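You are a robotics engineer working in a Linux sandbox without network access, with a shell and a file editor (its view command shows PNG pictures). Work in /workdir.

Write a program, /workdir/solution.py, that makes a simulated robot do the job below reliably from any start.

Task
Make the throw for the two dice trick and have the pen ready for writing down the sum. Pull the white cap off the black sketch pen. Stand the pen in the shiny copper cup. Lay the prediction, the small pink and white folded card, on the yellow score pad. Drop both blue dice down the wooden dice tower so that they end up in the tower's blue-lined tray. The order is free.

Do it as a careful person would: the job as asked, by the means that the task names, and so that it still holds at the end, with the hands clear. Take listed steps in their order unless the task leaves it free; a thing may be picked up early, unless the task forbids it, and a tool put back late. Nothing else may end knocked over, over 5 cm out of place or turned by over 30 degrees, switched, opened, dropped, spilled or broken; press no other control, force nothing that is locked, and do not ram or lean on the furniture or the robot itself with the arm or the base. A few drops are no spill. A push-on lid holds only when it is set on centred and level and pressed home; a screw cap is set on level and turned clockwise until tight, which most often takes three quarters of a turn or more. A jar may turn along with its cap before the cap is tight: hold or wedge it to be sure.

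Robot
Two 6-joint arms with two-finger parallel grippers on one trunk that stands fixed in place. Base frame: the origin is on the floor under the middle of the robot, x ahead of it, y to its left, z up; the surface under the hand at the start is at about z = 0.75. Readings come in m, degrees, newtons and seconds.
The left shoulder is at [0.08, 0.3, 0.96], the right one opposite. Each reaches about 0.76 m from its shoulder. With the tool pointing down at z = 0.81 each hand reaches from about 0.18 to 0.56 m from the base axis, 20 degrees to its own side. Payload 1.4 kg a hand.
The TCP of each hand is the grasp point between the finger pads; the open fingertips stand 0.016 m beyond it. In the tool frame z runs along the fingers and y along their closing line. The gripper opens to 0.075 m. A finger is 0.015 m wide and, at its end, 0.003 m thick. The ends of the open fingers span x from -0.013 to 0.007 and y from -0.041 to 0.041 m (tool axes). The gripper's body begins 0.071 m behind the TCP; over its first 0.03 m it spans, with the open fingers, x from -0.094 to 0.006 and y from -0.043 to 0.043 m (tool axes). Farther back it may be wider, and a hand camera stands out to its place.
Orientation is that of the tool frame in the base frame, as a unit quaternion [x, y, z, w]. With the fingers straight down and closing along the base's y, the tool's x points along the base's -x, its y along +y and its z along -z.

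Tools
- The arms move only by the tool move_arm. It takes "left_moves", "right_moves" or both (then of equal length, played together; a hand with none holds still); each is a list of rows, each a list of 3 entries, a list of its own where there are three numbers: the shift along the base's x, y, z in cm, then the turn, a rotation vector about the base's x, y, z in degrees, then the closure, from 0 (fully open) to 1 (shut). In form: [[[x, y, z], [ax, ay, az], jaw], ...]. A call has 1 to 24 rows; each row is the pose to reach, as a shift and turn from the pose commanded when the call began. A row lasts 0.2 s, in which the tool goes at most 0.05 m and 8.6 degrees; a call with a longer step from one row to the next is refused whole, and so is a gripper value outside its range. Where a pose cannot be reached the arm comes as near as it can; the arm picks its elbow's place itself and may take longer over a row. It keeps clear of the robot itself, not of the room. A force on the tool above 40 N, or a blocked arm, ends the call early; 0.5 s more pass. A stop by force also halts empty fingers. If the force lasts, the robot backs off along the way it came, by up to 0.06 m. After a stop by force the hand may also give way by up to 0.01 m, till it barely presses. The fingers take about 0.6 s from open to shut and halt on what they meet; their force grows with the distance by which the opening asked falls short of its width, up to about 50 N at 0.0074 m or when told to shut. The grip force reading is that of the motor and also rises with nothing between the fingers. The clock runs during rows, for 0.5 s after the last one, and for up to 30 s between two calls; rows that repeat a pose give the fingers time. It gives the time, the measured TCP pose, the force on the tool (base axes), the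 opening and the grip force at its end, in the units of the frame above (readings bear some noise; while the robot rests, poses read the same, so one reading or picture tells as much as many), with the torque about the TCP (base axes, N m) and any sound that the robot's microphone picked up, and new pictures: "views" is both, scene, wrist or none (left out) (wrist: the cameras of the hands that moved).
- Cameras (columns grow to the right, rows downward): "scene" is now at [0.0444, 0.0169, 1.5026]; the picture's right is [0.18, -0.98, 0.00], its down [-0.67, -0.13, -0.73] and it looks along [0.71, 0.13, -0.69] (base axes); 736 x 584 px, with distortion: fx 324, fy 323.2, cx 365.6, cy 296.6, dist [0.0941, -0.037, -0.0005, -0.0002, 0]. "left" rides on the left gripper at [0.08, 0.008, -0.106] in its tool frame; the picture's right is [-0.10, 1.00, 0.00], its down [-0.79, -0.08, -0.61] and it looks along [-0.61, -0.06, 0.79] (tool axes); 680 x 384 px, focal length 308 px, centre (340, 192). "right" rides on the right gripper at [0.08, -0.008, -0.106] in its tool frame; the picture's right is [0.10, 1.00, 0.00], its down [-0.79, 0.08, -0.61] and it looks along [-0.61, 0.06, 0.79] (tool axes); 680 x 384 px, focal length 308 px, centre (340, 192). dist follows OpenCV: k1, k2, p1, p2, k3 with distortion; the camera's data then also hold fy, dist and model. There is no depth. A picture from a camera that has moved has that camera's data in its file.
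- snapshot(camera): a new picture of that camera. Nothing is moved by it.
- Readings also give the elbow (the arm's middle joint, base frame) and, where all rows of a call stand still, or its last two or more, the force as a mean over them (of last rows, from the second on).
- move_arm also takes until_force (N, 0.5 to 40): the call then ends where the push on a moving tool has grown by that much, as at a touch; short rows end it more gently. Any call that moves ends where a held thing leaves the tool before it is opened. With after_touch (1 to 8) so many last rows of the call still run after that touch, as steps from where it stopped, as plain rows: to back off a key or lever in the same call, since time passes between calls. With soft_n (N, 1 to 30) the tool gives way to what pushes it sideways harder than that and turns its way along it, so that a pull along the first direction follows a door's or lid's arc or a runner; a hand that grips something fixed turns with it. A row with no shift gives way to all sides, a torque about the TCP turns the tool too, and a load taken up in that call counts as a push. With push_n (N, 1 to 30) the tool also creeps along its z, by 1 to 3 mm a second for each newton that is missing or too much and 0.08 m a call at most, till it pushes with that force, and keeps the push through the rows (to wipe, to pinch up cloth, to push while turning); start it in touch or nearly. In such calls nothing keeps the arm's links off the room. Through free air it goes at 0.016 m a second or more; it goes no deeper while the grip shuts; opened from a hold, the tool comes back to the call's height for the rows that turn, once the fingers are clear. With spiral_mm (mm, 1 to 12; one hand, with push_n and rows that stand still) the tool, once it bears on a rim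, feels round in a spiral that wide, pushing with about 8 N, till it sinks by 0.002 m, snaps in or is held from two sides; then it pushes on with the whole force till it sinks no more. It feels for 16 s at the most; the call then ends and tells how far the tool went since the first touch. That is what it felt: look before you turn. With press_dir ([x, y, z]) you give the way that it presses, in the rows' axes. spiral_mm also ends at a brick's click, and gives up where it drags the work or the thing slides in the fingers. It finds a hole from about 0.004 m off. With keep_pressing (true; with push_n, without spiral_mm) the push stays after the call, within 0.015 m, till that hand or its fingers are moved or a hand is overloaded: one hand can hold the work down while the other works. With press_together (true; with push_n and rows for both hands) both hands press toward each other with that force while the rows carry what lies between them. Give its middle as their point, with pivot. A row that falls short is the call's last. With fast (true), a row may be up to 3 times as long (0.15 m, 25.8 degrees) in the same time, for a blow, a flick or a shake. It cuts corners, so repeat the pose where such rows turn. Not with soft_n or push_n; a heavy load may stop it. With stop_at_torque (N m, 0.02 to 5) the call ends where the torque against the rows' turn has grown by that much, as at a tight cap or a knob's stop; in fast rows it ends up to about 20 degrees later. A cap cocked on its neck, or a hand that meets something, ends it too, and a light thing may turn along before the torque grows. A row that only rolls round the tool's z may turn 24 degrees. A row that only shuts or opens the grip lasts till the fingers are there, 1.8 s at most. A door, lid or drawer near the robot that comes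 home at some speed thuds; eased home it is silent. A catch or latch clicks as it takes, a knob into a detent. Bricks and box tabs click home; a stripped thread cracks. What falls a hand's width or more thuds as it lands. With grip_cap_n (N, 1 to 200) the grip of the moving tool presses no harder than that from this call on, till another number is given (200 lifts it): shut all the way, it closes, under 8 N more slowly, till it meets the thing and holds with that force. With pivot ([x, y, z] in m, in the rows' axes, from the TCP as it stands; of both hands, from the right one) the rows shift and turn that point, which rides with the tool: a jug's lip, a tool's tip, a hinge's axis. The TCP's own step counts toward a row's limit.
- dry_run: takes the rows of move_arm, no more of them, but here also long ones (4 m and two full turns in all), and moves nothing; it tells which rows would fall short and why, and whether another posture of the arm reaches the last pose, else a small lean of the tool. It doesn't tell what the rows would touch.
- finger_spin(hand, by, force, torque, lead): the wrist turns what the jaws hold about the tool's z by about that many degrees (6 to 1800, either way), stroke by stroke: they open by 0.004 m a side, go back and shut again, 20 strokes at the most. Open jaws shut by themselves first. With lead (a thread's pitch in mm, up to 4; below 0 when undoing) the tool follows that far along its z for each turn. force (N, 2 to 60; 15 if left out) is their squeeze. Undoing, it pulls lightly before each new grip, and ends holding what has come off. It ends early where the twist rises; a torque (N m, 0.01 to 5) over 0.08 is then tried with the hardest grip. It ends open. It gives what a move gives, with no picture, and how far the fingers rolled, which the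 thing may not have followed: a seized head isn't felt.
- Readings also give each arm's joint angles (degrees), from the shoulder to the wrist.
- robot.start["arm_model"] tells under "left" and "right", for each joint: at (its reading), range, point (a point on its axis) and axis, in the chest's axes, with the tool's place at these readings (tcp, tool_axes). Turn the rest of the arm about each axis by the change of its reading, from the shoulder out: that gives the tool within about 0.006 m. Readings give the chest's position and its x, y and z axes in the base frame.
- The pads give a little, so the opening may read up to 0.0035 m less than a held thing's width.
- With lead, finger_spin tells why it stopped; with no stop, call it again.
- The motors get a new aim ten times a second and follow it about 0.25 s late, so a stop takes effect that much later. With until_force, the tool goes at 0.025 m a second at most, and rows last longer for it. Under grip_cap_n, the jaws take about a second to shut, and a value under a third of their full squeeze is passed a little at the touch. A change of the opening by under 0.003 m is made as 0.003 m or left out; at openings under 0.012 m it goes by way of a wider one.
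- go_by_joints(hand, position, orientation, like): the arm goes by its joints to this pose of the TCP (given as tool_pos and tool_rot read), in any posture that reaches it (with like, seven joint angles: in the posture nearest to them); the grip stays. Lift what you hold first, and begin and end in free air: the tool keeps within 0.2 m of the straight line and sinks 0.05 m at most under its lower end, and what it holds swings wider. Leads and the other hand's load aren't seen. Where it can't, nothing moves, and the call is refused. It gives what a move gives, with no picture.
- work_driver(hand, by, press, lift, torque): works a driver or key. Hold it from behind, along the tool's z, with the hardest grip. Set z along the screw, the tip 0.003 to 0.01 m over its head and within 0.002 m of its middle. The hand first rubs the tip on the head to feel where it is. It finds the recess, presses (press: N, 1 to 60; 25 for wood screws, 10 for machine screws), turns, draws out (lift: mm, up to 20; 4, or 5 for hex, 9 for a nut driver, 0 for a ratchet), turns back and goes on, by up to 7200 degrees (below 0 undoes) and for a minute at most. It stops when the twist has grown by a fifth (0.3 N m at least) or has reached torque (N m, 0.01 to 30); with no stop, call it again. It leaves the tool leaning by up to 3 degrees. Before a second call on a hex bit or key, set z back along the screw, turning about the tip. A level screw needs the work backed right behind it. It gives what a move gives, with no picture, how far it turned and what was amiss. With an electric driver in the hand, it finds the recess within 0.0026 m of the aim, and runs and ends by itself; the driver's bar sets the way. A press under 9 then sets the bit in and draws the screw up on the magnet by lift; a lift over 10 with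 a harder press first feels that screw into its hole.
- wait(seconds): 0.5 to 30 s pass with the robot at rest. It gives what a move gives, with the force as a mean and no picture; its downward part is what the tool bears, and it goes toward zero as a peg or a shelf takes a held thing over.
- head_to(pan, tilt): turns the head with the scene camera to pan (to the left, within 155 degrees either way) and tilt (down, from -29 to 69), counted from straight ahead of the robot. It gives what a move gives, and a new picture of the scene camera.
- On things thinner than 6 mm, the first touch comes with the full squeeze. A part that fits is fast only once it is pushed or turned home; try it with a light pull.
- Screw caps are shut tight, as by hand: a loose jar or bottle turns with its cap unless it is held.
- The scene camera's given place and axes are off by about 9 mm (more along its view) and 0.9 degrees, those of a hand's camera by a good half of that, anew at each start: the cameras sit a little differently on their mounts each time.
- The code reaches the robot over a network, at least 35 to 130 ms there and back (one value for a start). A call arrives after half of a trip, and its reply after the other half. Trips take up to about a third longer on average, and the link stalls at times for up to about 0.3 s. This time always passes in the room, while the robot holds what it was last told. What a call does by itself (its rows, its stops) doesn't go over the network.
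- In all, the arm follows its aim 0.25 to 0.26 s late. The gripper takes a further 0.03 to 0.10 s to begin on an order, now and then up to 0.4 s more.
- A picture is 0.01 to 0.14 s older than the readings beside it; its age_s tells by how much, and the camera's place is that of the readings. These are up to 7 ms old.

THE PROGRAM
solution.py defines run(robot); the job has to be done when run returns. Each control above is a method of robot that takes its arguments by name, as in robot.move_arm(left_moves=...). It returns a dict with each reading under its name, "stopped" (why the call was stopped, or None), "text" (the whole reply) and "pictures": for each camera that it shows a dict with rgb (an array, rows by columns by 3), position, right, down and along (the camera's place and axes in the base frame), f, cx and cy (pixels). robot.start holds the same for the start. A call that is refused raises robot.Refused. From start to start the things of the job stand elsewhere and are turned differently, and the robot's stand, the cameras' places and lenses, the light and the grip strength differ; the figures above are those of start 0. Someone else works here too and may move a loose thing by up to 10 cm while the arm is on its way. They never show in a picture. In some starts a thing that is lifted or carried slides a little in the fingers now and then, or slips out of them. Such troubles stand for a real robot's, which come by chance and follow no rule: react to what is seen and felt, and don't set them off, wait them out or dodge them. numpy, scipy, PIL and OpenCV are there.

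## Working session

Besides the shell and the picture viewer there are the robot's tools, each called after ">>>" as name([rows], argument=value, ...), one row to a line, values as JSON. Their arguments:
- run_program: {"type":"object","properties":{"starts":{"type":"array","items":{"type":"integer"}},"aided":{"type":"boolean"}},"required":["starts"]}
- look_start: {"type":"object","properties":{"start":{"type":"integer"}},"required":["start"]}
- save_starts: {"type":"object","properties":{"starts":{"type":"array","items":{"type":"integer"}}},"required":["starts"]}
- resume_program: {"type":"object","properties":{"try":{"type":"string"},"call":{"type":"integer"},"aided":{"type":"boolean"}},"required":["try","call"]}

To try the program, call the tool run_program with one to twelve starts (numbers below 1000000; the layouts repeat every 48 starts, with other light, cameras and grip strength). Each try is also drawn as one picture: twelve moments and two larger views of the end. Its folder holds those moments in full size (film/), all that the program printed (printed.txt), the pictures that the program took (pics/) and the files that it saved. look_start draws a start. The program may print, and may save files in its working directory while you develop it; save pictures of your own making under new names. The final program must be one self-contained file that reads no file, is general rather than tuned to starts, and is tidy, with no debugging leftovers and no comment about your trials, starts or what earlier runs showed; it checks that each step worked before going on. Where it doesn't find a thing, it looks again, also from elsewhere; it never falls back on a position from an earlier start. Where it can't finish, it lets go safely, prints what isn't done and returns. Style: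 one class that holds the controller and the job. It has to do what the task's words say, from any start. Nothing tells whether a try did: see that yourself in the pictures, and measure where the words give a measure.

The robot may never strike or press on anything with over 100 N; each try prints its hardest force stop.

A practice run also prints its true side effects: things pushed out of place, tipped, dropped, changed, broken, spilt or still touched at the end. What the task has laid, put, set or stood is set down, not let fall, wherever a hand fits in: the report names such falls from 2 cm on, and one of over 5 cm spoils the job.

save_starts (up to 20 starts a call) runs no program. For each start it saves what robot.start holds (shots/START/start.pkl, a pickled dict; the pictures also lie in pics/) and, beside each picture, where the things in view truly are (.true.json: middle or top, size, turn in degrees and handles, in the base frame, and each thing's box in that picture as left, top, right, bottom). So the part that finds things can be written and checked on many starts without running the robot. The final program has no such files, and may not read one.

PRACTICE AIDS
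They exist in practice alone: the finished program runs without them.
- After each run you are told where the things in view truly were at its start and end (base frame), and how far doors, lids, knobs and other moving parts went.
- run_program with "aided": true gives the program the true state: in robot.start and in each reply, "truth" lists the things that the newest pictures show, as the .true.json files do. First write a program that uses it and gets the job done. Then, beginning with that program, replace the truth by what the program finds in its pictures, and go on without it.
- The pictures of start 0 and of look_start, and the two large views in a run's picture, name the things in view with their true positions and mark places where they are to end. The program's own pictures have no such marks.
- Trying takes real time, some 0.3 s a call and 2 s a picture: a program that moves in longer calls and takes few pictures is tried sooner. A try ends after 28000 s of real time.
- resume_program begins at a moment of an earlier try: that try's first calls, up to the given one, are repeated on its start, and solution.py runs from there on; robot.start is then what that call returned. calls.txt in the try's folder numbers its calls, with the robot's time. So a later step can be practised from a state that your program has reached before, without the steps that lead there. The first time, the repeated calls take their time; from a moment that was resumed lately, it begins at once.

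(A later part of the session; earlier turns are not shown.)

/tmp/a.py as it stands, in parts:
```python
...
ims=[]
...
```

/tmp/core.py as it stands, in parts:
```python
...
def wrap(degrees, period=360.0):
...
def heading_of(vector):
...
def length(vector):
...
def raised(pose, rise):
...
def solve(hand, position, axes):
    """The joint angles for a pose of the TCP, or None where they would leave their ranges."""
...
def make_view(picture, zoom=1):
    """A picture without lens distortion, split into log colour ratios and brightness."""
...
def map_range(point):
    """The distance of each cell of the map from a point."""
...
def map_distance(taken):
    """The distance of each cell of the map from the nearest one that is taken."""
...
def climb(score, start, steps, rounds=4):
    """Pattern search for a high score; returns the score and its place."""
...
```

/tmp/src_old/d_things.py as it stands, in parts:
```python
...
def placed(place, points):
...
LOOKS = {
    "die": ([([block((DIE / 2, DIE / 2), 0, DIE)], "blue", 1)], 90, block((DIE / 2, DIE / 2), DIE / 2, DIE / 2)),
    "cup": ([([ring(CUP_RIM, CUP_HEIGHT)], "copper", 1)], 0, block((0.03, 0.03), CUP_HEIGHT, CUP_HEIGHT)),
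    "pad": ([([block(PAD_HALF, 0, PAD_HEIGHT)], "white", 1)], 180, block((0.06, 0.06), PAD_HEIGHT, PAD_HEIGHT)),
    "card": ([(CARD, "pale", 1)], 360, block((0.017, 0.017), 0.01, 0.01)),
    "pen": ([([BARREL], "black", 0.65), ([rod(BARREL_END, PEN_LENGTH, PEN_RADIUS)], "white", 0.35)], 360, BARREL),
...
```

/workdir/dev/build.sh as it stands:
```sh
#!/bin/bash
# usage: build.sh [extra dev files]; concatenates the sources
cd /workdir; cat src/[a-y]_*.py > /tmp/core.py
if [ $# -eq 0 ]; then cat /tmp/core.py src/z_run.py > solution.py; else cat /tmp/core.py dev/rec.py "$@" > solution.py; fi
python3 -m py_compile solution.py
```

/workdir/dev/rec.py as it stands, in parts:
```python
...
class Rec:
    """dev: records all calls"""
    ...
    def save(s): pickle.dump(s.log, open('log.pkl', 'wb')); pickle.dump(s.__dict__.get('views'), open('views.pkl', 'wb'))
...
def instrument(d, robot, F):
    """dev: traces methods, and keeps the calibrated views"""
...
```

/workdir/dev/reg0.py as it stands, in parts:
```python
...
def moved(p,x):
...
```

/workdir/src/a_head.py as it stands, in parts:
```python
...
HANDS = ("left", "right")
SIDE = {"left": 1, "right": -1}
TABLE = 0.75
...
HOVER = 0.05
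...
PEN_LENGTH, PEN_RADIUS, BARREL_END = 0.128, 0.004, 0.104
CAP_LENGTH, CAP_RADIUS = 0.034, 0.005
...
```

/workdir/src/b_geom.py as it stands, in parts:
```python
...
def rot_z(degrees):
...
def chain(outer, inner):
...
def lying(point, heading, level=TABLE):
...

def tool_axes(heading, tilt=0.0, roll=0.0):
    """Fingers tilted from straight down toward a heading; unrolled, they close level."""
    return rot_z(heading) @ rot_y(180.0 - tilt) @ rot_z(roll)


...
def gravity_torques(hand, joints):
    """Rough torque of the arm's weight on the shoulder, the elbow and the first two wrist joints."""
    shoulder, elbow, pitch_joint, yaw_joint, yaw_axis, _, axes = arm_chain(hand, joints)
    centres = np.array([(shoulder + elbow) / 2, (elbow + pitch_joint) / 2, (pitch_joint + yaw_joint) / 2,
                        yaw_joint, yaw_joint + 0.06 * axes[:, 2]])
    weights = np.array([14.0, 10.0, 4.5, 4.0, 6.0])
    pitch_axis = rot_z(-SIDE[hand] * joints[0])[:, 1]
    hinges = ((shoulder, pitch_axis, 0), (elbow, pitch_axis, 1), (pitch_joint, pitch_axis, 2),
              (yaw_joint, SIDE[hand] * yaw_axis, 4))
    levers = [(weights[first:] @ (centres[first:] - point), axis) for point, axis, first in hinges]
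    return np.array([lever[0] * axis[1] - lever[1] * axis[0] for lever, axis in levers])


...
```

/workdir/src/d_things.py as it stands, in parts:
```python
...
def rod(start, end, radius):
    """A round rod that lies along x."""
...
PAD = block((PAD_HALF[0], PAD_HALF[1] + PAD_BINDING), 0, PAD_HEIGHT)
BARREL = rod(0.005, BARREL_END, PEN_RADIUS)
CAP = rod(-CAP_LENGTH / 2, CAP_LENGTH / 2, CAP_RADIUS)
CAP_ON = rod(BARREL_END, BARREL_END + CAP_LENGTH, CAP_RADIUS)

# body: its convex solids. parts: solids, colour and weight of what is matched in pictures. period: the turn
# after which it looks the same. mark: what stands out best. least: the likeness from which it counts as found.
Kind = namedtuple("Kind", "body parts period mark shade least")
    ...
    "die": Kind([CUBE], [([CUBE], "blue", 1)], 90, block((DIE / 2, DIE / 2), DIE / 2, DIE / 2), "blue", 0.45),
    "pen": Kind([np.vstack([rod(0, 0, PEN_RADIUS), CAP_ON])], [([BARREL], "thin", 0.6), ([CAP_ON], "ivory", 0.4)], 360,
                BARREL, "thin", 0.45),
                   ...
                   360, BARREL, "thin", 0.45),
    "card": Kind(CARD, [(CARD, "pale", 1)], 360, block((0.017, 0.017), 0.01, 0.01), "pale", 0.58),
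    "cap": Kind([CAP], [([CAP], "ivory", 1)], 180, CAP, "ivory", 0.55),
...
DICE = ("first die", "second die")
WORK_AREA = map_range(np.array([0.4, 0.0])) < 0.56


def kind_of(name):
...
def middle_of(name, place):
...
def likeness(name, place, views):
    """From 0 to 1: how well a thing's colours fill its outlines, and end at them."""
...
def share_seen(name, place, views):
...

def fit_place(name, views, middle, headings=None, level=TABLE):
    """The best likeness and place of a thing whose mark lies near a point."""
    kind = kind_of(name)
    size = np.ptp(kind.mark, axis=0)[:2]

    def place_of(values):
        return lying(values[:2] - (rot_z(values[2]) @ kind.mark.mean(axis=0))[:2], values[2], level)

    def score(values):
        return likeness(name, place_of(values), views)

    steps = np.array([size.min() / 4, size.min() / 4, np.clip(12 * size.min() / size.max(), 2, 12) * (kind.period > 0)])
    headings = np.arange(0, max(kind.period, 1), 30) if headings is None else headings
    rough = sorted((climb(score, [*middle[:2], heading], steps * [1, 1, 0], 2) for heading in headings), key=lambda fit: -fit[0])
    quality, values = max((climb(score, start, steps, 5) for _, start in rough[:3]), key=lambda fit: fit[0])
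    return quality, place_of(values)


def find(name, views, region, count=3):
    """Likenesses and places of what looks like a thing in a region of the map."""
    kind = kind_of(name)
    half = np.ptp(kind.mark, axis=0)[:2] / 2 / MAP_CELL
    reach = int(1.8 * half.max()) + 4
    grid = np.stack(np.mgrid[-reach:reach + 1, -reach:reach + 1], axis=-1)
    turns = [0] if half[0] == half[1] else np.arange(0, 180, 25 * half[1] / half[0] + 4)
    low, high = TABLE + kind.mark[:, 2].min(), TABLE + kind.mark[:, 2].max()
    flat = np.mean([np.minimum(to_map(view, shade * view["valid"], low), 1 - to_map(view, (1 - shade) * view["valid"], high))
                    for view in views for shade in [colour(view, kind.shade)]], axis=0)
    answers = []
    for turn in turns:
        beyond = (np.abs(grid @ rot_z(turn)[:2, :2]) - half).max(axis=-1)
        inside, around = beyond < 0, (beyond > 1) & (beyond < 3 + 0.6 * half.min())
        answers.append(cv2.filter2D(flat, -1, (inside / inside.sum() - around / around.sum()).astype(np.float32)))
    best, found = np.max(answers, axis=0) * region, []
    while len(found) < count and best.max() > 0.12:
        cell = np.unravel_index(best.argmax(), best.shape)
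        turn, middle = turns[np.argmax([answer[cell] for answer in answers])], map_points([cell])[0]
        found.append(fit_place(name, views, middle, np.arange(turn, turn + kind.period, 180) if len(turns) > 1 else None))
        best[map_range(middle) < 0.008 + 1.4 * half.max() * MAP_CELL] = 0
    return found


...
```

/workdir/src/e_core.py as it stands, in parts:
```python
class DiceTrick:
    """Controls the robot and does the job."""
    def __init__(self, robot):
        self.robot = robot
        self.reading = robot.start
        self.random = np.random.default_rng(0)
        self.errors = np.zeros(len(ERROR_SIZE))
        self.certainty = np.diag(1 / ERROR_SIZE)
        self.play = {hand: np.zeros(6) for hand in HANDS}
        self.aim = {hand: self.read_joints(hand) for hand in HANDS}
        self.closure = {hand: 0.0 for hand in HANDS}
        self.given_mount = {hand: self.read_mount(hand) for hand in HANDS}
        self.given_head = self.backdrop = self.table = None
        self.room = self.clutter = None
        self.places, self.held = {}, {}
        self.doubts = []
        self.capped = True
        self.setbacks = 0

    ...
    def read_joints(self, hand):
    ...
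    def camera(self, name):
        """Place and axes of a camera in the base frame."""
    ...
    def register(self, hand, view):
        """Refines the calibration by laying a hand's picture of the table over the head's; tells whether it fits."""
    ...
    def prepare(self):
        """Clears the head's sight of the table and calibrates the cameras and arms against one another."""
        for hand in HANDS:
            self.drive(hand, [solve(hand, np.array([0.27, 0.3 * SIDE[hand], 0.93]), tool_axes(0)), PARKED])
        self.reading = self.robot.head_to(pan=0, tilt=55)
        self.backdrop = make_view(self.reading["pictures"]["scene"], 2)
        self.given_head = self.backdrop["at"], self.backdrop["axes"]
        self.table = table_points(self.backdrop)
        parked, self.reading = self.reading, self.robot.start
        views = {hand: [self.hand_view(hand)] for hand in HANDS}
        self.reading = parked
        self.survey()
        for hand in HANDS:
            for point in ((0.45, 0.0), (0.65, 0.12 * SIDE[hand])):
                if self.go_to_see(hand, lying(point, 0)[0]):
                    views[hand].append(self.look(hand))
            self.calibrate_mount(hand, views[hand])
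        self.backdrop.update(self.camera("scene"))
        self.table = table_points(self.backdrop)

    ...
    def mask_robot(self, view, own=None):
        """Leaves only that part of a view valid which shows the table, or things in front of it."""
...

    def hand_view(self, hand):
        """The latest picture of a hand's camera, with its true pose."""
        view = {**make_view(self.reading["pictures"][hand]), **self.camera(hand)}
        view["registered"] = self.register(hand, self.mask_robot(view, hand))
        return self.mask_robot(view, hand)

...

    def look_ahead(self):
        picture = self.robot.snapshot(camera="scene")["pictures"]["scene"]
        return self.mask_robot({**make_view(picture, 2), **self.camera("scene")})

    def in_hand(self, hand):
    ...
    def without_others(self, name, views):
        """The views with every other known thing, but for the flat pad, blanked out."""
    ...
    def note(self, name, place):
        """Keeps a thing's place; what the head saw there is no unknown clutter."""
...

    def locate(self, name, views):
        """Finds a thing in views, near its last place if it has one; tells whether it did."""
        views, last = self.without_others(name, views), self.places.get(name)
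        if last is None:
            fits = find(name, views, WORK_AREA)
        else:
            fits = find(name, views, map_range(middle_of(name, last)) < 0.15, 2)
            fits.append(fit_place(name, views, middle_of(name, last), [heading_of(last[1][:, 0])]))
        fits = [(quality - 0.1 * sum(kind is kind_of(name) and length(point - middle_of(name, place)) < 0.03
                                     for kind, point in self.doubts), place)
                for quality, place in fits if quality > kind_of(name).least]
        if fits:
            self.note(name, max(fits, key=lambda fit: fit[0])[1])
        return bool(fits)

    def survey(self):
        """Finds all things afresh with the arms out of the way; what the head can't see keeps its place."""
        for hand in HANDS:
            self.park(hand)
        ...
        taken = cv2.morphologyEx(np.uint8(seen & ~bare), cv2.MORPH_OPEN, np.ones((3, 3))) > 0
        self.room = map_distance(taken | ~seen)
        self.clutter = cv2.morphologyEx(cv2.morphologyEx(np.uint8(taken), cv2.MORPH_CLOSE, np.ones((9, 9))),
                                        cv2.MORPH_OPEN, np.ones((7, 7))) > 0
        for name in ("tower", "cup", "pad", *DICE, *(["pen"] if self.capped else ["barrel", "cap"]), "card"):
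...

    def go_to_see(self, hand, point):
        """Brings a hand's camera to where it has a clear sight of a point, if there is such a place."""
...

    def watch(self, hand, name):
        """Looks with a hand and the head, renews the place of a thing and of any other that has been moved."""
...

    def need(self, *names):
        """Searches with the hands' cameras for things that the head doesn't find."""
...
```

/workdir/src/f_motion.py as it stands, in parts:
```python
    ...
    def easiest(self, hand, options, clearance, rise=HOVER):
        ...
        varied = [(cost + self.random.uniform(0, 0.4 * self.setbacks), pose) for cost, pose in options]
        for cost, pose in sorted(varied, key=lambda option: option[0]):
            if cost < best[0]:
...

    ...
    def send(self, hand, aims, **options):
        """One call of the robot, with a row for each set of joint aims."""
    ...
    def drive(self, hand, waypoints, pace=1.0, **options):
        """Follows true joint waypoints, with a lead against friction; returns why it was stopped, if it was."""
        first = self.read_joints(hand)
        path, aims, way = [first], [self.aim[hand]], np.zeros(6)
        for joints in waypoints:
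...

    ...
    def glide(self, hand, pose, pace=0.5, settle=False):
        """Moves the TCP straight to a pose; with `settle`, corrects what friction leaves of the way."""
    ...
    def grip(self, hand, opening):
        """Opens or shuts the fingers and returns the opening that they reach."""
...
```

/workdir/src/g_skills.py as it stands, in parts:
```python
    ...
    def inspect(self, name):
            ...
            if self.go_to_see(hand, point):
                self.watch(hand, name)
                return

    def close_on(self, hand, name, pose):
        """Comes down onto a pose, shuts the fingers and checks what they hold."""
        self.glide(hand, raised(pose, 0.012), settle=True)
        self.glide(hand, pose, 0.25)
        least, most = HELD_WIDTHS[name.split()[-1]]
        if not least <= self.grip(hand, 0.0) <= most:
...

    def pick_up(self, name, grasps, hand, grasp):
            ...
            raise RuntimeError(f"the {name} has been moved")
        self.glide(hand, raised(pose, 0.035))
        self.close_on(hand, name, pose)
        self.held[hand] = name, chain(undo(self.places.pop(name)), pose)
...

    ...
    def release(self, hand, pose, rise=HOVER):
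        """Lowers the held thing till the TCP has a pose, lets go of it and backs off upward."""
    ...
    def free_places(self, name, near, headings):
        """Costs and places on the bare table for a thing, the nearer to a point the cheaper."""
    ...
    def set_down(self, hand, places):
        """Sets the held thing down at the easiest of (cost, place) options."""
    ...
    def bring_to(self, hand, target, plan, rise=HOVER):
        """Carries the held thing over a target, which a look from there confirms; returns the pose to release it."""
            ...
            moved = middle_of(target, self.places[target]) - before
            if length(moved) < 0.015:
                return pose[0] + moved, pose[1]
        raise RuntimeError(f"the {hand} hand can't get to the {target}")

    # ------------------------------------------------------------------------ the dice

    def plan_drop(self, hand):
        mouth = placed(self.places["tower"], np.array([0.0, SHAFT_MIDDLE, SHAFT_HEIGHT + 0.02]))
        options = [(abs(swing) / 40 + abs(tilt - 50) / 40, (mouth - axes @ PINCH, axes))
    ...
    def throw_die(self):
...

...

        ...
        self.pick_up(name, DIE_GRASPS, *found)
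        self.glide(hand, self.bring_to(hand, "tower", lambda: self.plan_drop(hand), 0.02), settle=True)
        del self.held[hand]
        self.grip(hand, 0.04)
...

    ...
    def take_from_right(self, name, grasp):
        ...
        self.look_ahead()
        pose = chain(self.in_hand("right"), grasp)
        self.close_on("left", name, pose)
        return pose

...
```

View /workdir/view/a.png

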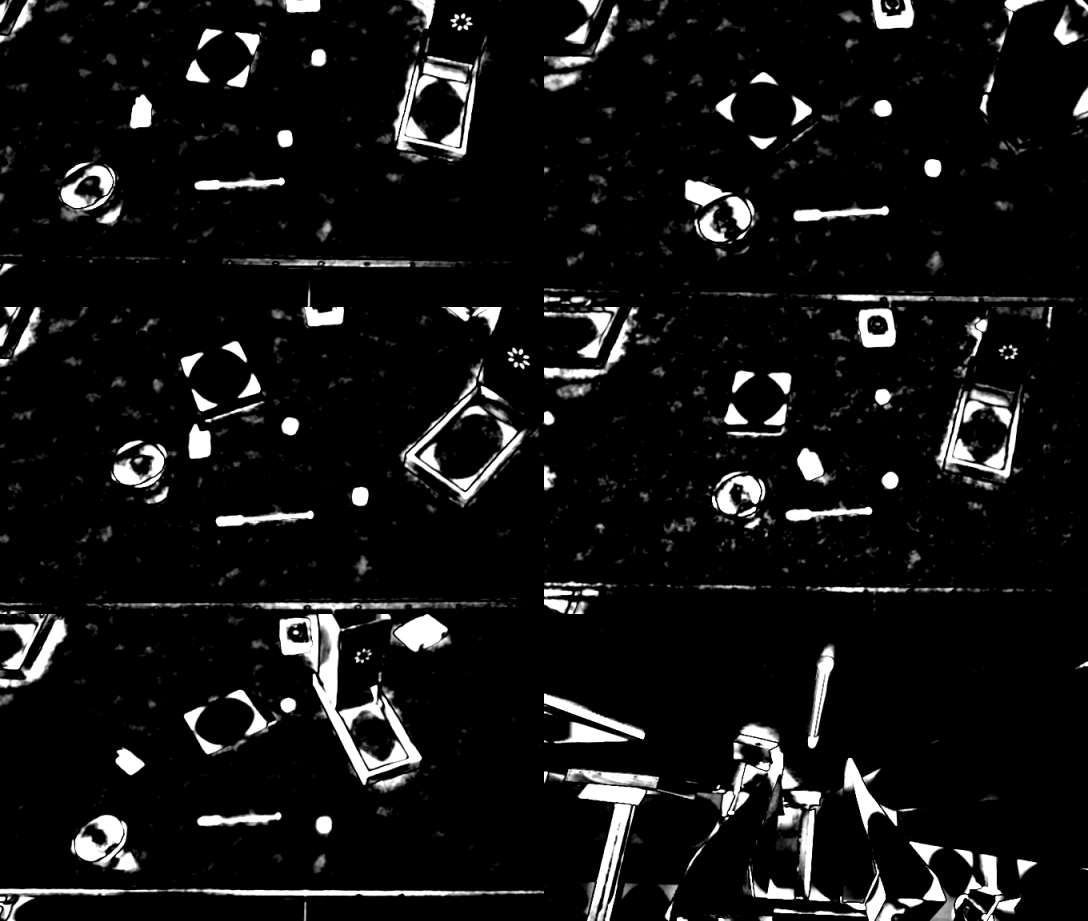

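```bash
cd /workdir; python3 - <<'E'
p='/workdir/src/d_things.py';s=open(p).read()
a=s.index('def fit_place');b=s.index('def find(')
s=s[:a]+'''def fit_place(name, views, middle, headings=None, level=TABLE):
    """The best likeness and place of a thing whose mark lies near a point."""
    kind = kind_of(name)
    size, centre = np.ptp(kind.mark, axis=0)[:2], kind.mark.mean(axis=0)
    steps = np.r_[size / 4, np.clip(12 * size.min() / size.max(), 3, 12) * (kind.period > 0)]

    def improve(place, steps, rounds):
        def varied(values):
            return chain(place, lying(centre + [*values[:2], 0] - rot_z(values[2]) @ centre, values[2], 0.0))

        quality, values = climb(lambda values: likeness(name, varied(values), views), np.zeros(3), steps, rounds)
        return quality, varied(values)

    headings = np.arange(0, max(kind.period, 1), 30) if headings is None else headings
    rough = [improve(lying(middle - rot_z(heading) @ centre, heading, level), steps * [1, 1, 0], 2) for heading in headings]
    return max((improve(place, steps, 5) for _, place in sorted(rough, key=first)[-3:]), key=first)


'''+s[b:]
s=s.replace('''CAP_ON = rod(BARREL_END, BARREL_END + CAP_LENGTH, CAP_RADIUS)
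''','''CAP_ON = rod(BARREL_END, BARREL_END + CAP_LENGTH, CAP_RADIUS)
PEN = np.vstack([rod(0, 0, PEN_RADIUS), CAP_ON[8:]])
''').replace("BARREL = rod(0.005, BARREL_END, PEN_RADIUS)","BARREL, PLUG = rod(0, PEN_LENGTH, PEN_RADIUS), rod(0, 0.005, PEN_RADIUS)")
a=s.index('    "pen": Kind');b=s.index('    "card": Kind')
s=s[:a]+'''    "pen": Kind([PEN], [([PEN], "thin", 0.6), ([CAP_ON], "ivory", 0.4)], 360, PEN, "thin", 0.45),
    "barrel": Kind([BARREL], [([BARREL], "thin", 0.8), ([PLUG], "ivory", 0.2)], 360, BARREL, "thin", 0.45),
'''+s[b:]
s=s.replace("PEN = np.vstack([rod(0, 0, PEN_RADIUS), CAP_ON[8:]])","PEN = np.vstack([BARREL[:8], CAP_ON[8:]])")
open(p,'w').write(s)
p='/workdir/src/b_geom.py';s=open(p).read()
s=s.replace('''def tool_axes(''','''def first(option):
    return option[0]


def tool_axes(''');open(p,'w').write(s)
import glob
for p in glob.glob('/workdir/src/*.py'):
    s=open(p).read()
    s=s.replace("key=lambda option: option[0]","key=first").replace("key=lambda fit: fit[0]","key=first")
    if 'f_motion' in p: s=s.replace('''        first = self.read_joints(hand)
        path, aims, way = [first],''','''        path, aims, way = [self.read_joints(hand)],''')
    if 'b_geom' in p: s=s.replace("weights[first:] @ (centres[first:] - point), axis) for point, axis, first in","weights[link:] @ (centres[link:] - point), axis) for point, axis, link in")
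    open(p,'w').write(s)
E
python3 /tmp/a.py; python3 dev/t_find.py | cut -c1-400 | sed 's/ | cup.*| card/ | card/'
```

```text
0 0.62(-6,-1,-1) 0.41@0.80,0.25 0.40@0.76,-0.17 | 0.85(-6,-3,-1) 0.56@0.43,0.32 0.47@0.69,0.34 | 0.58(-5,-1,-1) 0.37@0.86,0.24 0.30@0.85,0.09
2 0.66(-7,3,-1) 0.39@0.96,-0.37 0.38@0.68,0.22 | 0.86(-9,1,-1) 0.40@0.48,-0.10 0.35@0.54,-0.20 | 0.81(-7,4,0) 0.81(-7,4,0) 0.81(-7,5,0)
3 0.67(2,3,0) 0.41@0.63,0.13 0.34@0.97,-0.32 | 0.86(1,2,-1) 0.86(1,1,-1) 0.43@0.61,0.17 | 0.78(2,9,-0) 0.55@0.38,0.28 0.35@0.41,0.18
5 0.65(-2,17,1) 0.36@0.78,-0.21 0.30@0.95,-0.03 | 0.81(-17,-1,-0) 0.48@0.79,0.18 0.37@0.56,0.15 | 0.74(-1,15,2) 0.74(-1,16,2) 0.62@0.37,0.24
7 0.55(-3,1,-2) 0.41@0.65,0.30 0.37@0.58,0.10 | 0.72(-2,-0,-3) 0.70(-2,1,-3) 0.54@0.46,0.18 | 0.49(-7,-3,-178) 0.37@0.28,0.50 0.35@0.57,0.46
9 0.67(0,3,-0) 0.39@0.58,0.10 0.38@0.92,-0.26 | 0.85(-2,0,-1) 0.85(-2,1,-1) 0.35@0.54,0.11 | 0.63(-1,1,0) 0.41@0.46,0.54 0.35@0.78,0.14
11 0.65(3,1,-1) 0.32@0.90,0.01 0.31@0.80,-0.22 | 0.67(3,-1,-1) 0.35@0.73,0.08 0.31@0.25,0.43
13 0.51(-3,-3,-4) 0.39@0.74,0.09 0.31@1.00,0.00 | 0.80(2,4,-2) 0.79(2,5,-2) 0.46@0.57,-0.14 | 0.66(-3,-2,-2) 0.66(-3,-1,-2) 0.39@0.72,0.12
0.5230897
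0 tower 0.73(-5,-2,0) 0.37@0.82,-0.64 [2.4] | card 0.84(-4,0,-3) 0.57@0.75,-0.57 [0.7]
2 tower 0.69(-3,3,-2) 0.69(-4,4,-2) [2.3] | card 0.92(-6,5,2) 0.53@0.70,-0.65 [0.5]
3 tower 0.77(6,4,-1) 0.77(6,3,-1) [2.8] | card 0.85(1,4,0) 0.54@0.72,-0.60 [0.5]
5 tower 0.71(11,28,4) 0.38@0.83,-0.68 [1.8] | card 0.89(-3,18,3) 0.53@0.73,-0.62 [0.7]
7 tower 0.70(-5,3,1) 0.39@0.78,-0.63 [1.8] | card 0.79(-3,1,-2) 0.53@0.70,-0.57 [0.6]
9 tower 0.69(9,5,-1) 0.31@0.36,0.73 [2.9] | card 0.88(1,6,0) 0.51@0.67,-0.55 [0.7]
11 tower 0.70(-2,-2,-0) 0.70(-3,-2,-0) [2.5] | card 0.80(6,1,-178) 0.24@0.29,0.61 [0.5]
13 tower 0.61(-11,-5,-3) 0.61(-11,-5,-3) [2.2] | card 0.89(1,-2,1) 0.53@0.74,-0.68 [0.6]
```

```bash
cd /workdir; python3 - <<'E'
p='/workdir/src/e_core.py';s=open(p).read()
a=s.index('    def hand_view');b=s.index('    def look_ahead')
s=s[:a]+'''    def hand_view(self, hand, calibrate=True):
        """The latest picture of a hand's camera, with its true pose."""
        view = self.mask_robot({**make_view(self.reading["pictures"][hand]), **self.camera(hand)}, hand)
        view["registered"] = calibrate and self.register(hand, view)
        return self.mask_robot(view, hand)

    def look(self, hand, calibrate=True):
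        self.send(hand, [self.aim[hand]] * 2, views="wrist")
        return self.hand_view(hand, calibrate)

'''+s[b:]
a=s.index('    def locate');b=s.index('    def survey')
s=s[:a]+'''    def locate(self, name, views):
        """Finds a thing in views, near its last place if it has one; tells whether it did."""
        views, last = self.without_others(name, views), self.places.get(name)
        if last is None:
            fits = find(name, views, self.work_area, 4)
        else:
            middle = middle_of(name, last)
            fits = [(quality - 0.1, place) for quality, place in find(name, views, self.work_area & (map_range(middle) < 0.15), 2)]
            fits.append(fit_place(name, views, middle, heading_of(last[1][:, 0]) + np.arange(0, kind_of(name).period or 1, 90)))
        fits = [(quality - 0.08 * sum(kind is kind_of(name) and length(point - middle_of(name, place)) < 0.03
                                      for kind, point in self.doubts), place) for quality, place in fits]
        quality, place = max(fits, key=first, default=(0, None))
        if quality > kind_of(name).least:
            self.note(name, place)
        return quality > kind_of(name).least

'''+s[b:]
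s=s.replace('''        self.room = map_distance(taken | ~seen)
''','''        self.room = map_distance(taken | ~seen)
        self.work_area = (map_distance(~seen) > 0.02) & (map_range(np.array([0.35, 0.0])) < 0.57)
''').replace("self.room = self.clutter = None","self.work_area = self.room = self.clutter = None")
a=s.index('    def watch');b=s.index('    def need')
s=s[:a]+'''    def watch(self, hand, name, calibrate=True):
        """Looks with a hand and the head; renews the place of a thing and of any other that has been moved.

        Tells whether the thing was made out; raises where it is plainly gone.
        """
        views = [self.look(hand, calibrate), self.look_ahead()]

        def is_fainter(other, limit):
            place, clear = self.places[other], self.without_others(other, views)
            return share_seen(other, place, clear) > 0.5 and likeness(other, place, clear) < limit

        for other in list(self.places):
            if other != name and is_fainter(other, 0.3):
                self.locate(other, views)
        found = self.locate(name, views)
        if not found and is_fainter(name, 0.2):
            self.doubt(name)
        return found

    def doubt(self, name):
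        self.doubts.append((kind_of(name), middle_of(name, self.places.pop(name))))
        raise RuntimeError(f"the {name} is not where it was seen")

    def has_stayed(self, hand, name):
        """A last look from close by: tells whether a thing is still where the hand is going for it."""
        before = self.places[name]
        self.watch(hand, name, calibrate=False)
        after = self.places[name]
        turn = wrap(heading_of(after[1][:, 0]) - heading_of(before[1][:, 0]), 180) if name in ("card", "pen", "barrel") else 0
        stayed = length(middle_of(name, after) - middle_of(name, before)) < (0.015 if name != "tower" else 0.02) and abs(turn) < 25
        if stayed:
            self.places[name] = before
        return stayed

'''+s[b:]
open(p,'w').write(s)
p='/workdir/src/d_things.py';s=open(p).read()
s=s.replace("WORK_AREA = map_range(np.array([0.4, 0.0])) < 0.56\n","");open(p,'w').write(s)

p='/workdir/src/g_skills.py';s=open(p).read()
s=s.replace('''                self.watch(hand, name)
                return
''','''                if not self.watch(hand, name):
                    self.doubt(name)
                return
''')
s=s.replace('''        """Comes down onto a pose, shuts the fingers and checks what they hold."""
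        self.glide(hand, raised(pose, 0.012), settle=True)
        self.glide(hand, pose, 0.25)
''','''        """Comes down the last bit onto a pose, shuts the fingers and checks what they hold."""
        self.glide(hand, pose, 0.25)
''')
s=s.replace('''        self.glide(hand, raised(pose, 0.035))
        self.close_on''','''        self.glide(hand, raised(pose, 0.04))
        self.glide(hand, raised(pose, 0.015), settle=True)
        if not self.has_stayed(hand, name):
            raise RuntimeError(f"the {name} has been moved")
        self.close_on''')
s=s.replace('''        self.glide(hand, raised(pose, 0.012), settle=True)
        self.glide(hand, pose, 0.25)
        self.places[name]''','''        self.glide(hand, pose, 0.25)
        self.places[name]''')
s=s.replace('''        self.look(hand)
        self.release(hand, pose)''','''        self.look(hand)
        self.glide(hand, raised(pose, 0.015), settle=True)
        self.release(hand, pose)''')
s=s.replace('''            if length(moved) < 0.015:
                return pose[0] + moved, pose[1]
''','''            if length(moved) < 0.015:
                pose = pose[0] + moved, pose[1]
                self.glide(hand, raised(pose, rise), settle=True)
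                self.glide(hand, raised(pose, 0.012), settle=True)
                if self.has_stayed(hand, target):
                    return pose
                self.glide(hand, raised(pose, rise))
''')
s=s.replace('''        pose = chain(self.in_hand("right"), grasp)
        self.close_on''','''        pose = chain(self.in_hand("right"), grasp)
        self.glide("left", raised(pose, 0.015), settle=True)
        self.close_on''')
s=s.replace('''        self.glide(hand, self.bring_to(hand, "tower", lambda: self.plan_drop(hand), 0.02), settle=True)
''','''        self.glide(hand, self.bring_to(hand, "tower", lambda: self.plan_drop(hand), 0.02))
''')
s+='''
    # ------------------------------------------------------------------------ the job

    def clear_up(self):
        """Lifts the hands from wherever a step was broken off, and sets down what they hold."""
        for hand in HANDS:
            pose = self.pose(hand)
            if pose[0][2] < TABLE + HOVER and solve(hand, *raised(pose, 0.04)) is not None:
                self.glide(hand, raised(pose, 0.04))
        for hand, (name, _) in list(self.held.items()):
            places = self.free_places(name, np.array([0.42, 0.05 * SIDE[hand]]), range(0, 360, 30))
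            self.set_down(hand, [(cost, raised(place, 0.003)) for cost, place in places])
'''
open(p,'w').write(s)
E
cat > dev/exp7.py <<'E'
def run(robot):
    robot = Rec(robot); LOGF = open('dev.txt', 'w')
    d = DiceTrick(robot); instrument(d, robot, LOGF)
    try:
        d.prepare(); d.survey()
        for f, names in ((d.throw_die, DICE), (d.lay_card, ['card']), (d.stand_pen, ['pen', 'barrel'])):
            for i in range(5):
                if not any(n in d.places for n in names): break
                try:
                    f()
                    if f == d.lay_card: d.look('left')
                    if f == d.stand_pen: d.look('left')
                except RuntimeError as e:
                    print('TROUBLE', e); LOGF.write(f'TROUBLE {e}\n'); d.setbacks += 1
                d.clear_up(); d.survey()
            d.setbacks = 0
        LOGF.write('FINAL LOOKS\n')
        for h, p in (('right', placed(d.places['tower'], np.array([0, -0.05, 0.02]))), ('left', d.places['pad'][0]+[0, 0, .01]), ('left', d.places['cup'][0]+[0, 0, .08])):
            d.grip(h, 0.075)
            if d.go_to_see(h, p): d.look(h)
    except Exception:
        LOGF.write(traceback.format_exc()); print(traceback.format_exc()[-300:])
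    finally:
        robot.save(); LOGF.close()
E
dev/build.sh dev/exp7.py
```

```text
(no output)
```

>>> run_program(starts=[3], aided=true)

```text
start 3: the program ran to its end; ended at 423 s after 182 calls; force stops 0; side effects: pen is still touched; picture: runs/015_start3/film.png
truly, at the start (base frame, m): black sketch pen middle [0.395, 0.094, 0.755], turned -85.0 degrees; copper cup top [0.444, 0.274, 0.754], turned -100.0 degrees; folded card middle [0.53, 0.216, 0.75], turned -170.0 degrees; score pad middle [0.664, 0.194, 0.754], turned 114.0 degrees; blue die middle [0.427, -0.042, 0.759], turned -93.0 degrees; dice tower middle [0.546, -0.247, 0.865], turned -133.0 degrees; blue die middle [0.56, 0.069, 0.759], turned -114.0 degrees; conjuring cup middle [0.444, 0.274, 0.79], turned -100.0 degrees; folded card leaf middle [0.529, 0.223, 0.764], turned to 0.3 degrees (shut -50.0, open 120.0); pen cap middle [0.39, 0.151, 0.755], turned -85.0 degrees; paper drawer middle [0.479, -0.55, 0.643], slid to 0.0 (shut 0.0, open 0.3); dice drawer middle [0.479, 0.55, 0.643], slid to 0.0 (shut 0.0, open 0.3); white die middle [0.585, 0.645, 0.758], turned -40.0 degrees
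truly, at the end (base frame, m): black sketch pen middle [0.366, 0.035, 0.801], turned 120.0 degrees; copper cup top [0.443, 0.275, 0.754], turned -99.0 degrees; folded card middle [0.508, 0.279, 0.75], turned 168.0 degrees; score pad middle [0.664, 0.194, 0.754], turned 114.0 degrees; dice tower middle [0.546, -0.247, 0.865], turned -133.0 degrees; blue die middle [0.51, -0.197, 0.765], turned -53.0 degrees; pen cap middle [0.333, 0.139, 0.755], turned -6.0 degrees; conjuring cup middle [0.443, 0.275, 0.79], turned -99.0 degrees; folded card leaf middle [0.51, 0.286, 0.764], turned to 0.4 degrees (shut -50.0, open 120.0)
truly, parts that move: folded card leaf turns from -50 (shut) to 120 (open) degrees: 0.3 at the start, 0.3 to 3.9 on the way, 0.4 at the end; paper drawer slides from 0 (shut) to 300 (open) mm: 0 at the start, 0 to 0 on the way, 0 at the end; dice drawer slides from 0 (shut) to 300 (open) mm: 0 at the start, 0 to 0 on the way, 0 at the end; card box tongue turns from 0 (shut) to 95 (open) degrees: -7 at the start, -7 to -7 on the way, -7 at the end; card box flap turns from 0 (shut) to 90 (open) degrees: 37 at the start, 37 to 37 on the way, 37 at the end
TROUBLE the left hand missed the card
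TROUBLE the left hand missed the card
TROUBLE the left hand missed the card
TROUBLE the card is not where it was seen
TROUBLE the right arm finds no free way
^^^^^^^^^^^^^^^^^^^^^^^^^
  File "solution.py", line 1418, in g
    try: r = f(*a, **k)
             ~^^^^^^^^^
  File "solution.py", line 1186, in set_down
    raise RuntimeError(f"the {hand} hand finds no room for the {self.held[hand][0]}")
RuntimeError: the left hand finds no room for the barrel
```

```bash
cd /workdir; cat > dev/lg.sh <<'E'
#!/bin/bash
# usage: lg.sh run from_pattern [n] ; the trace without the surveys' details
f=$(ls -d /workdir/runs/$1*/dev.txt | head -1)
awk -v p="$2" 'index($0,p){on=1} on' $f | awk '/> survey/{s=1; print; next} s&&/^  (locate|glide|travel)/{next} {s=0; print}' | grep -v "plan_pick.*#[0-9]* 0.[0-9]s$" | sed 's/ play .*\] #/ #/; s/ [0-9.]*s$//' | cut -c1-140 | head -${3:-80}
E
chmod +x dev/lg.sh; dev/lg.sh 015 lay_card 40; echo ...; dev/lg.sh 015 stand_pen 70
```

```text
 > lay_card  #77
  > need pad card #77
  > inspect card #77
   travel left [500, 217, 887]h-10t0 ->  err [1.1, 0.4, 0.7] F [3.9, -0.8, 2.0] #77
   hand_view left True -> view78 #78
   locate card [view78,view79] -> True [530, 219, 750]h-170 q=0.89 #79
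  > shift card [14]   #80
   > pick_up card [14] left [2, -4, 24]h-180t15 #80
    grip left 0.06 -> 0.0601  #80
    travel left [528, 223, 824]h10t15 ->  err [-1.1, -0.3, -1.4] F [3.8, -0.7, 0.3] #81
    hand_view left True -> view82 #82
    locate card [view82,view83] -> True [530, 220, 750]h-170 q=0.92 #83
    glide left [527, 224, 814]h10t15 ->  err [-0.1, -1.1, 1.1] F [-0.6, -0.8, 2.2] #84
    glide left [527, 224, 789]h10t15 ->  err [-0.2, -0.4, 1.2] F [0.5, -0.4, 1.8] #85
    hand_view left False -> view86(UNREG) #86
    locate card [view86(UNREG),view87] -> True [530, 220, 750]h-170 q=0.92 #87
    > close_on left card [527, 224, 774]h10t15 #88
     glide left [527, 224, 774]h10t15 0.25 ->  err [-0.6, -0.3, 0.7] F [-3.8, -0.3, 1.8] #88
     grip left 0 -> 0.0078  #89
     grip left 0.06 -> 0.0601  #90
     glide left [527, 224, 824]h10t15 ->  err [-1.0, 0.9, -3.3] F [-0.2, 0.1, -2.5] #91
TROUBLE the left hand missed the card
 > clear_up  #92
 > survey  #92
 > lay_card  #94
  > need pad card #94
  > inspect card #94
   travel left [499, 207, 887]h-11t0 ->  err [0.2, 0.5, 0.5] F [-7.0, 1.8, -1.8] #94
   hand_view left True -> view95 #95
   locate card [view95,view96] -> True [529, 209, 750]h-172 q=0.88 #96
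  > shift card [14]   #97
   > pick_up card [14] left [2, -4, 24]h-180t15 #97
    grip left 0.06 -> 0.0601  #97
    travel left [527, 212, 824]h7t15 ->  err [-1.8, -0.2, -2.3] F [2.9, -0.5, -0.7] #98
    hand_view left True -> view99 #99
    locate card [view99,view100] -> True [529, 209, 750]h-172 q=0.90 #100
    glide left [527, 213, 814]h8t15 ->  err [-0.7, -0.8, 1.0] F [-0.9, 0.8, 1.9] #101
    glide left [527, 213, 789]h8t15 ->  err [-0.7, -0.4, 1.4] F [-1.1, -0.8, 1.7] #102
    hand_view left False -> view103(UNREG) #103
    locate card [view103(UNREG),view104] -> True [528, 209, 750]h-172 q=0.91 #104
...
 > stand_pen  #138
  > need cup pen #138
  > inspect pen #138
   travel left [367, 111, 882]h-31t0 ->  err [0.8, -1.4, -0.8] F [-3.4, 2.2, -1.3] #138
   hand_view left True -> view139 #139
   locate pen [view139,view140] -> True [401, 33, 750]h95 q=0.76 #140
  > pick_up pen [[0.25,[19, 0, 14]h0t35],[0,[18, 0, 14]h0t40],[0.4,[17, 0, 13]h0t48]] right [18, 0, 14]h0t40 #141
   grip right 0.036 -> 0.0357  #141
   travel right [400, 51, 814]h-265t40 ->  err [0.8, -1.2, -0.5] F [-3.1, -2.8, 1.5] #144
   hand_view right True -> view145 #145
   locate pen [view145,view146] -> True [402, 33, 750]h95 q=0.58 #146
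   glide right [400, 51, 804]h-265t40 ->  err [1.4, -1.1, 1.2] F [-0.8, 1.0, 1.7] #147
   glide right [400, 51, 779]h-265t40 ->  err [-0.8, 0.2, 0.7] F [0.5, 0.3, 1.4] #148
   hand_view right False -> view149(UNREG) #149
   locate pen [view149(UNREG),view150] -> True [403, 35, 750]h95 q=0.50 #150
   > close_on right pen [400, 51, 764]h-265t40 #151
    glide right [400, 51, 764]h-265t40 0.25 ->  err [-0.0, -1.5, 1.9] F [-0.9, -0.5, 2.2] #151
    grip right 0 -> 0.0067  #152
   glide right [400, 51, 814]h-265t40 ->  err [-0.2, -0.8, -3.0] F [-0.1, -0.6, -2.8] #153
  plan_meeting pen [18, 0, 14]h0t40 -> [2.025,[370, -12, 814]h90t40]  #153
  travel right [370, -12, 814]h90t40 ->  err [-1.5, -0.3, -1.1] F [5.8, 4.3, -1.9] #154
  hand_view right True -> view155 #155
  > pull_cap [0.391, 0.154, 0.755] #156
   > take_from_right cap [130, 0, 8]h-180t52 #156
    grip left 0.03 -> 0.0296  #156
    travel left [366, 100, 845]h-89t52 ->  err [-0.7, 1.0, -0.4] F [0.4, 0.7, 1.5] #158
    hand_view left True -> view159 #159
    glide left [367, 100, 820]h-90t52 ->  err [-1.1, 0.3, -1.1] F [0.1, 0.6, 2.3] #161
    > close_on left cap [367, 100, 805]h-90t52 #162
     glide left [367, 100, 805]h-90t52 0.25 ->  err [-1.7, 0.7, -1.0] F [-0.5, 0.7, 2.2] #162
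     grip left 0 -> 0.0086  #163
   glide left [366, 170, 805]h-90t52 0.2 ->  err [-0.0, -1.3, 0.2] F [-1.6, -1.0, 1.1] #164
   > set_down left [1080] #165
    travel left [330, 153, 812]h-100t52 ->  err [-0.6, 0.9, -1.2] F [-0.1, -0.8, -1.0] #166
    hand_view left True -> view167 #167
    glide left [330, 153, 777]h-100t52 ->  err [-1.1, 0.4, -1.3] F [0.6, -0.6, 1.8] #168
    > release left [330, 153, 762]h-100t52 #169
     glide left [330, 153, 762]h-100t52 0.25 ->  err [-1.9, -0.4, 2.9] F [-2.5, 0.4, 4.7] #169
     grip left 0.03 -> 0.0296  #170
     glide left [330, 153, 812]h-100t52 ->  err [0.2, 0.8, -0.5] F [0.8, -1.1, -2.3] #171
  > take_from_right barrel [97, 0, 8]h-180t55 #172
   grip left 0.036 -> 0.0357  #172
   travel left [369, 71, 849]h-90t54 ->  err [-0.5, 1.0, -1.6] F [0.6, 0.1, -1.1] #175
   hand_view left True -> view176 #176
   glide left [370, 71, 825]h-90t54 ->  err [-0.8, 0.5, -1.1] F [0.9, 0.9, 2.1] #178
   > close_on left barrel [370, 71, 810]h-90t54 #179
    glide left [370, 71, 810]h-90t54 0.25 ->  err [-1.1, 0.5, -0.5] F [1.2, 0.5, 1.9] #179
    grip left 0 -> 0.0067  #180
  grip right 0.036 -> 0.0357  #181
  glide right [370, -8, 855]h-270t41 ->  err [0.3, -0.8, -2.1] F [0.8, -0.7, -1.1] #182
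  > bring_to left cup  0.096 #183
TROUBLE the right arm finds no free way
 > clear_up  #183
  > set_down left [720] #183
Traceback (most recent call last):
  File "solution.py", line 1447, in run
    d.clear_up(); d.survey()
    ~~~~~~~~~~^^
  File "solution.py", line 1418, in g
    try: r = f(*a, **k)
             ~^^^^^^^^^
  File "solution.py", line 1378, in clear_up
    self.set_down(hand, [(cost, raised(place, 0.003)) for cost, place in places])
    ~~~~~~~~~~~~~^^^^^^^^^^^^^^^^^^^^^^^^^^^^^^^^^^^^^^^^^^^^^^^^^^^^^^^^^^^^^^^^
  File "solution.py", line 1418, in g
    try: r = f(*a, **k)
             ~^^^^^^^^^
  File "solution.py", line 1186, in set_down
    raise RuntimeError(f"the {hand} hand finds no room for the {self.held[hand][0]}")
RuntimeError: the left hand finds no room for the barrel
```

```bash
cd /workdir; for r in 014 015; do ls -la --time-style=full-iso runs/$r*/ | awk '{print $7,$9,$5}'; ls -la --time-style=full-iso runs/$r*/pics | awk '{print $7,$9}' | sed -n '4p;20p;40p;$p'; done; grep -n "grip left 0 \|TROUBLE" runs/015*/dev.txt; tail -3 runs/015*/calls.txt; nproc; uptime
```

```text
  
01:56:08.372579988 . 4096
02:02:49.368561980 .. 4096
00:00:00.000000000 calls.txt 1782
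01:55:54.964580590 dev.txt 10812
01:56:08.352579989 film 4096
00:00:00.000000000 film.png 1386573
01:55:55.016580588 log.pkl 36911729
01:55:49.787858990 pics 4096
01:55:38.140581346 printed.txt 41
01:50:36.625146264 solution.py 71192
01:55:55.020580587 views.pkl 4019509
00:00:00.000000000 000_left.json
00:00:00.000000000 019_right.json
00:00:00.000000000 053_scene.json
00:00:00.000000000 115_scene.png
  
02:20:14.568515041 . 4096
02:02:49.368561980 .. 4096
00:00:00.000000000 calls.txt 3662
02:19:20.004517491 dev.txt 21115
02:20:14.528515043 film 4096
00:00:00.000000000 film.png 1373644
02:19:19.988517492 log.pkl 73799300
02:18:58.768162335 pics 4096
02:19:19.896517496 printed.txt 497
02:02:49.375009547 solution.py 74675
02:19:20.004517491 views.pkl 8467587
00:00:00.000000000 000_left.json
00:00:00.000000000 018_right.json
00:00:00.000000000 049_right.json
00:00:00.000000000 200_scene.png
140:     grip left 0 -> 0.0078  #89 0.0s
143:TROUBLE the left hand missed the card
188:     grip left 0 -> 0.0078  #106 0.0s
191:TROUBLE the left hand missed the card
219:    grip left 0 -> 0.0099  #124 0.0s
222:TROUBLE the left hand missed the card
244:TROUBLE the card is not where it was seen
285:     grip left 0 -> 0.0086  #163 0.0s
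302:    grip left 0 -> 0.0067  #180 0.0s
306:TROUBLE the right arm finds no free way
180 419.9 s move_arm
181 421.1 s move_arm
182 422.9 s move_arm
2
 02:20:47 up  2:17,  0 users,  load average: 0.08, 0.12, 0.16
```

```bash
cd /workdir; python3 dev/v.py 015 155 159 160 167 176 177:-::2 86 149
```

```text
(no output)
```

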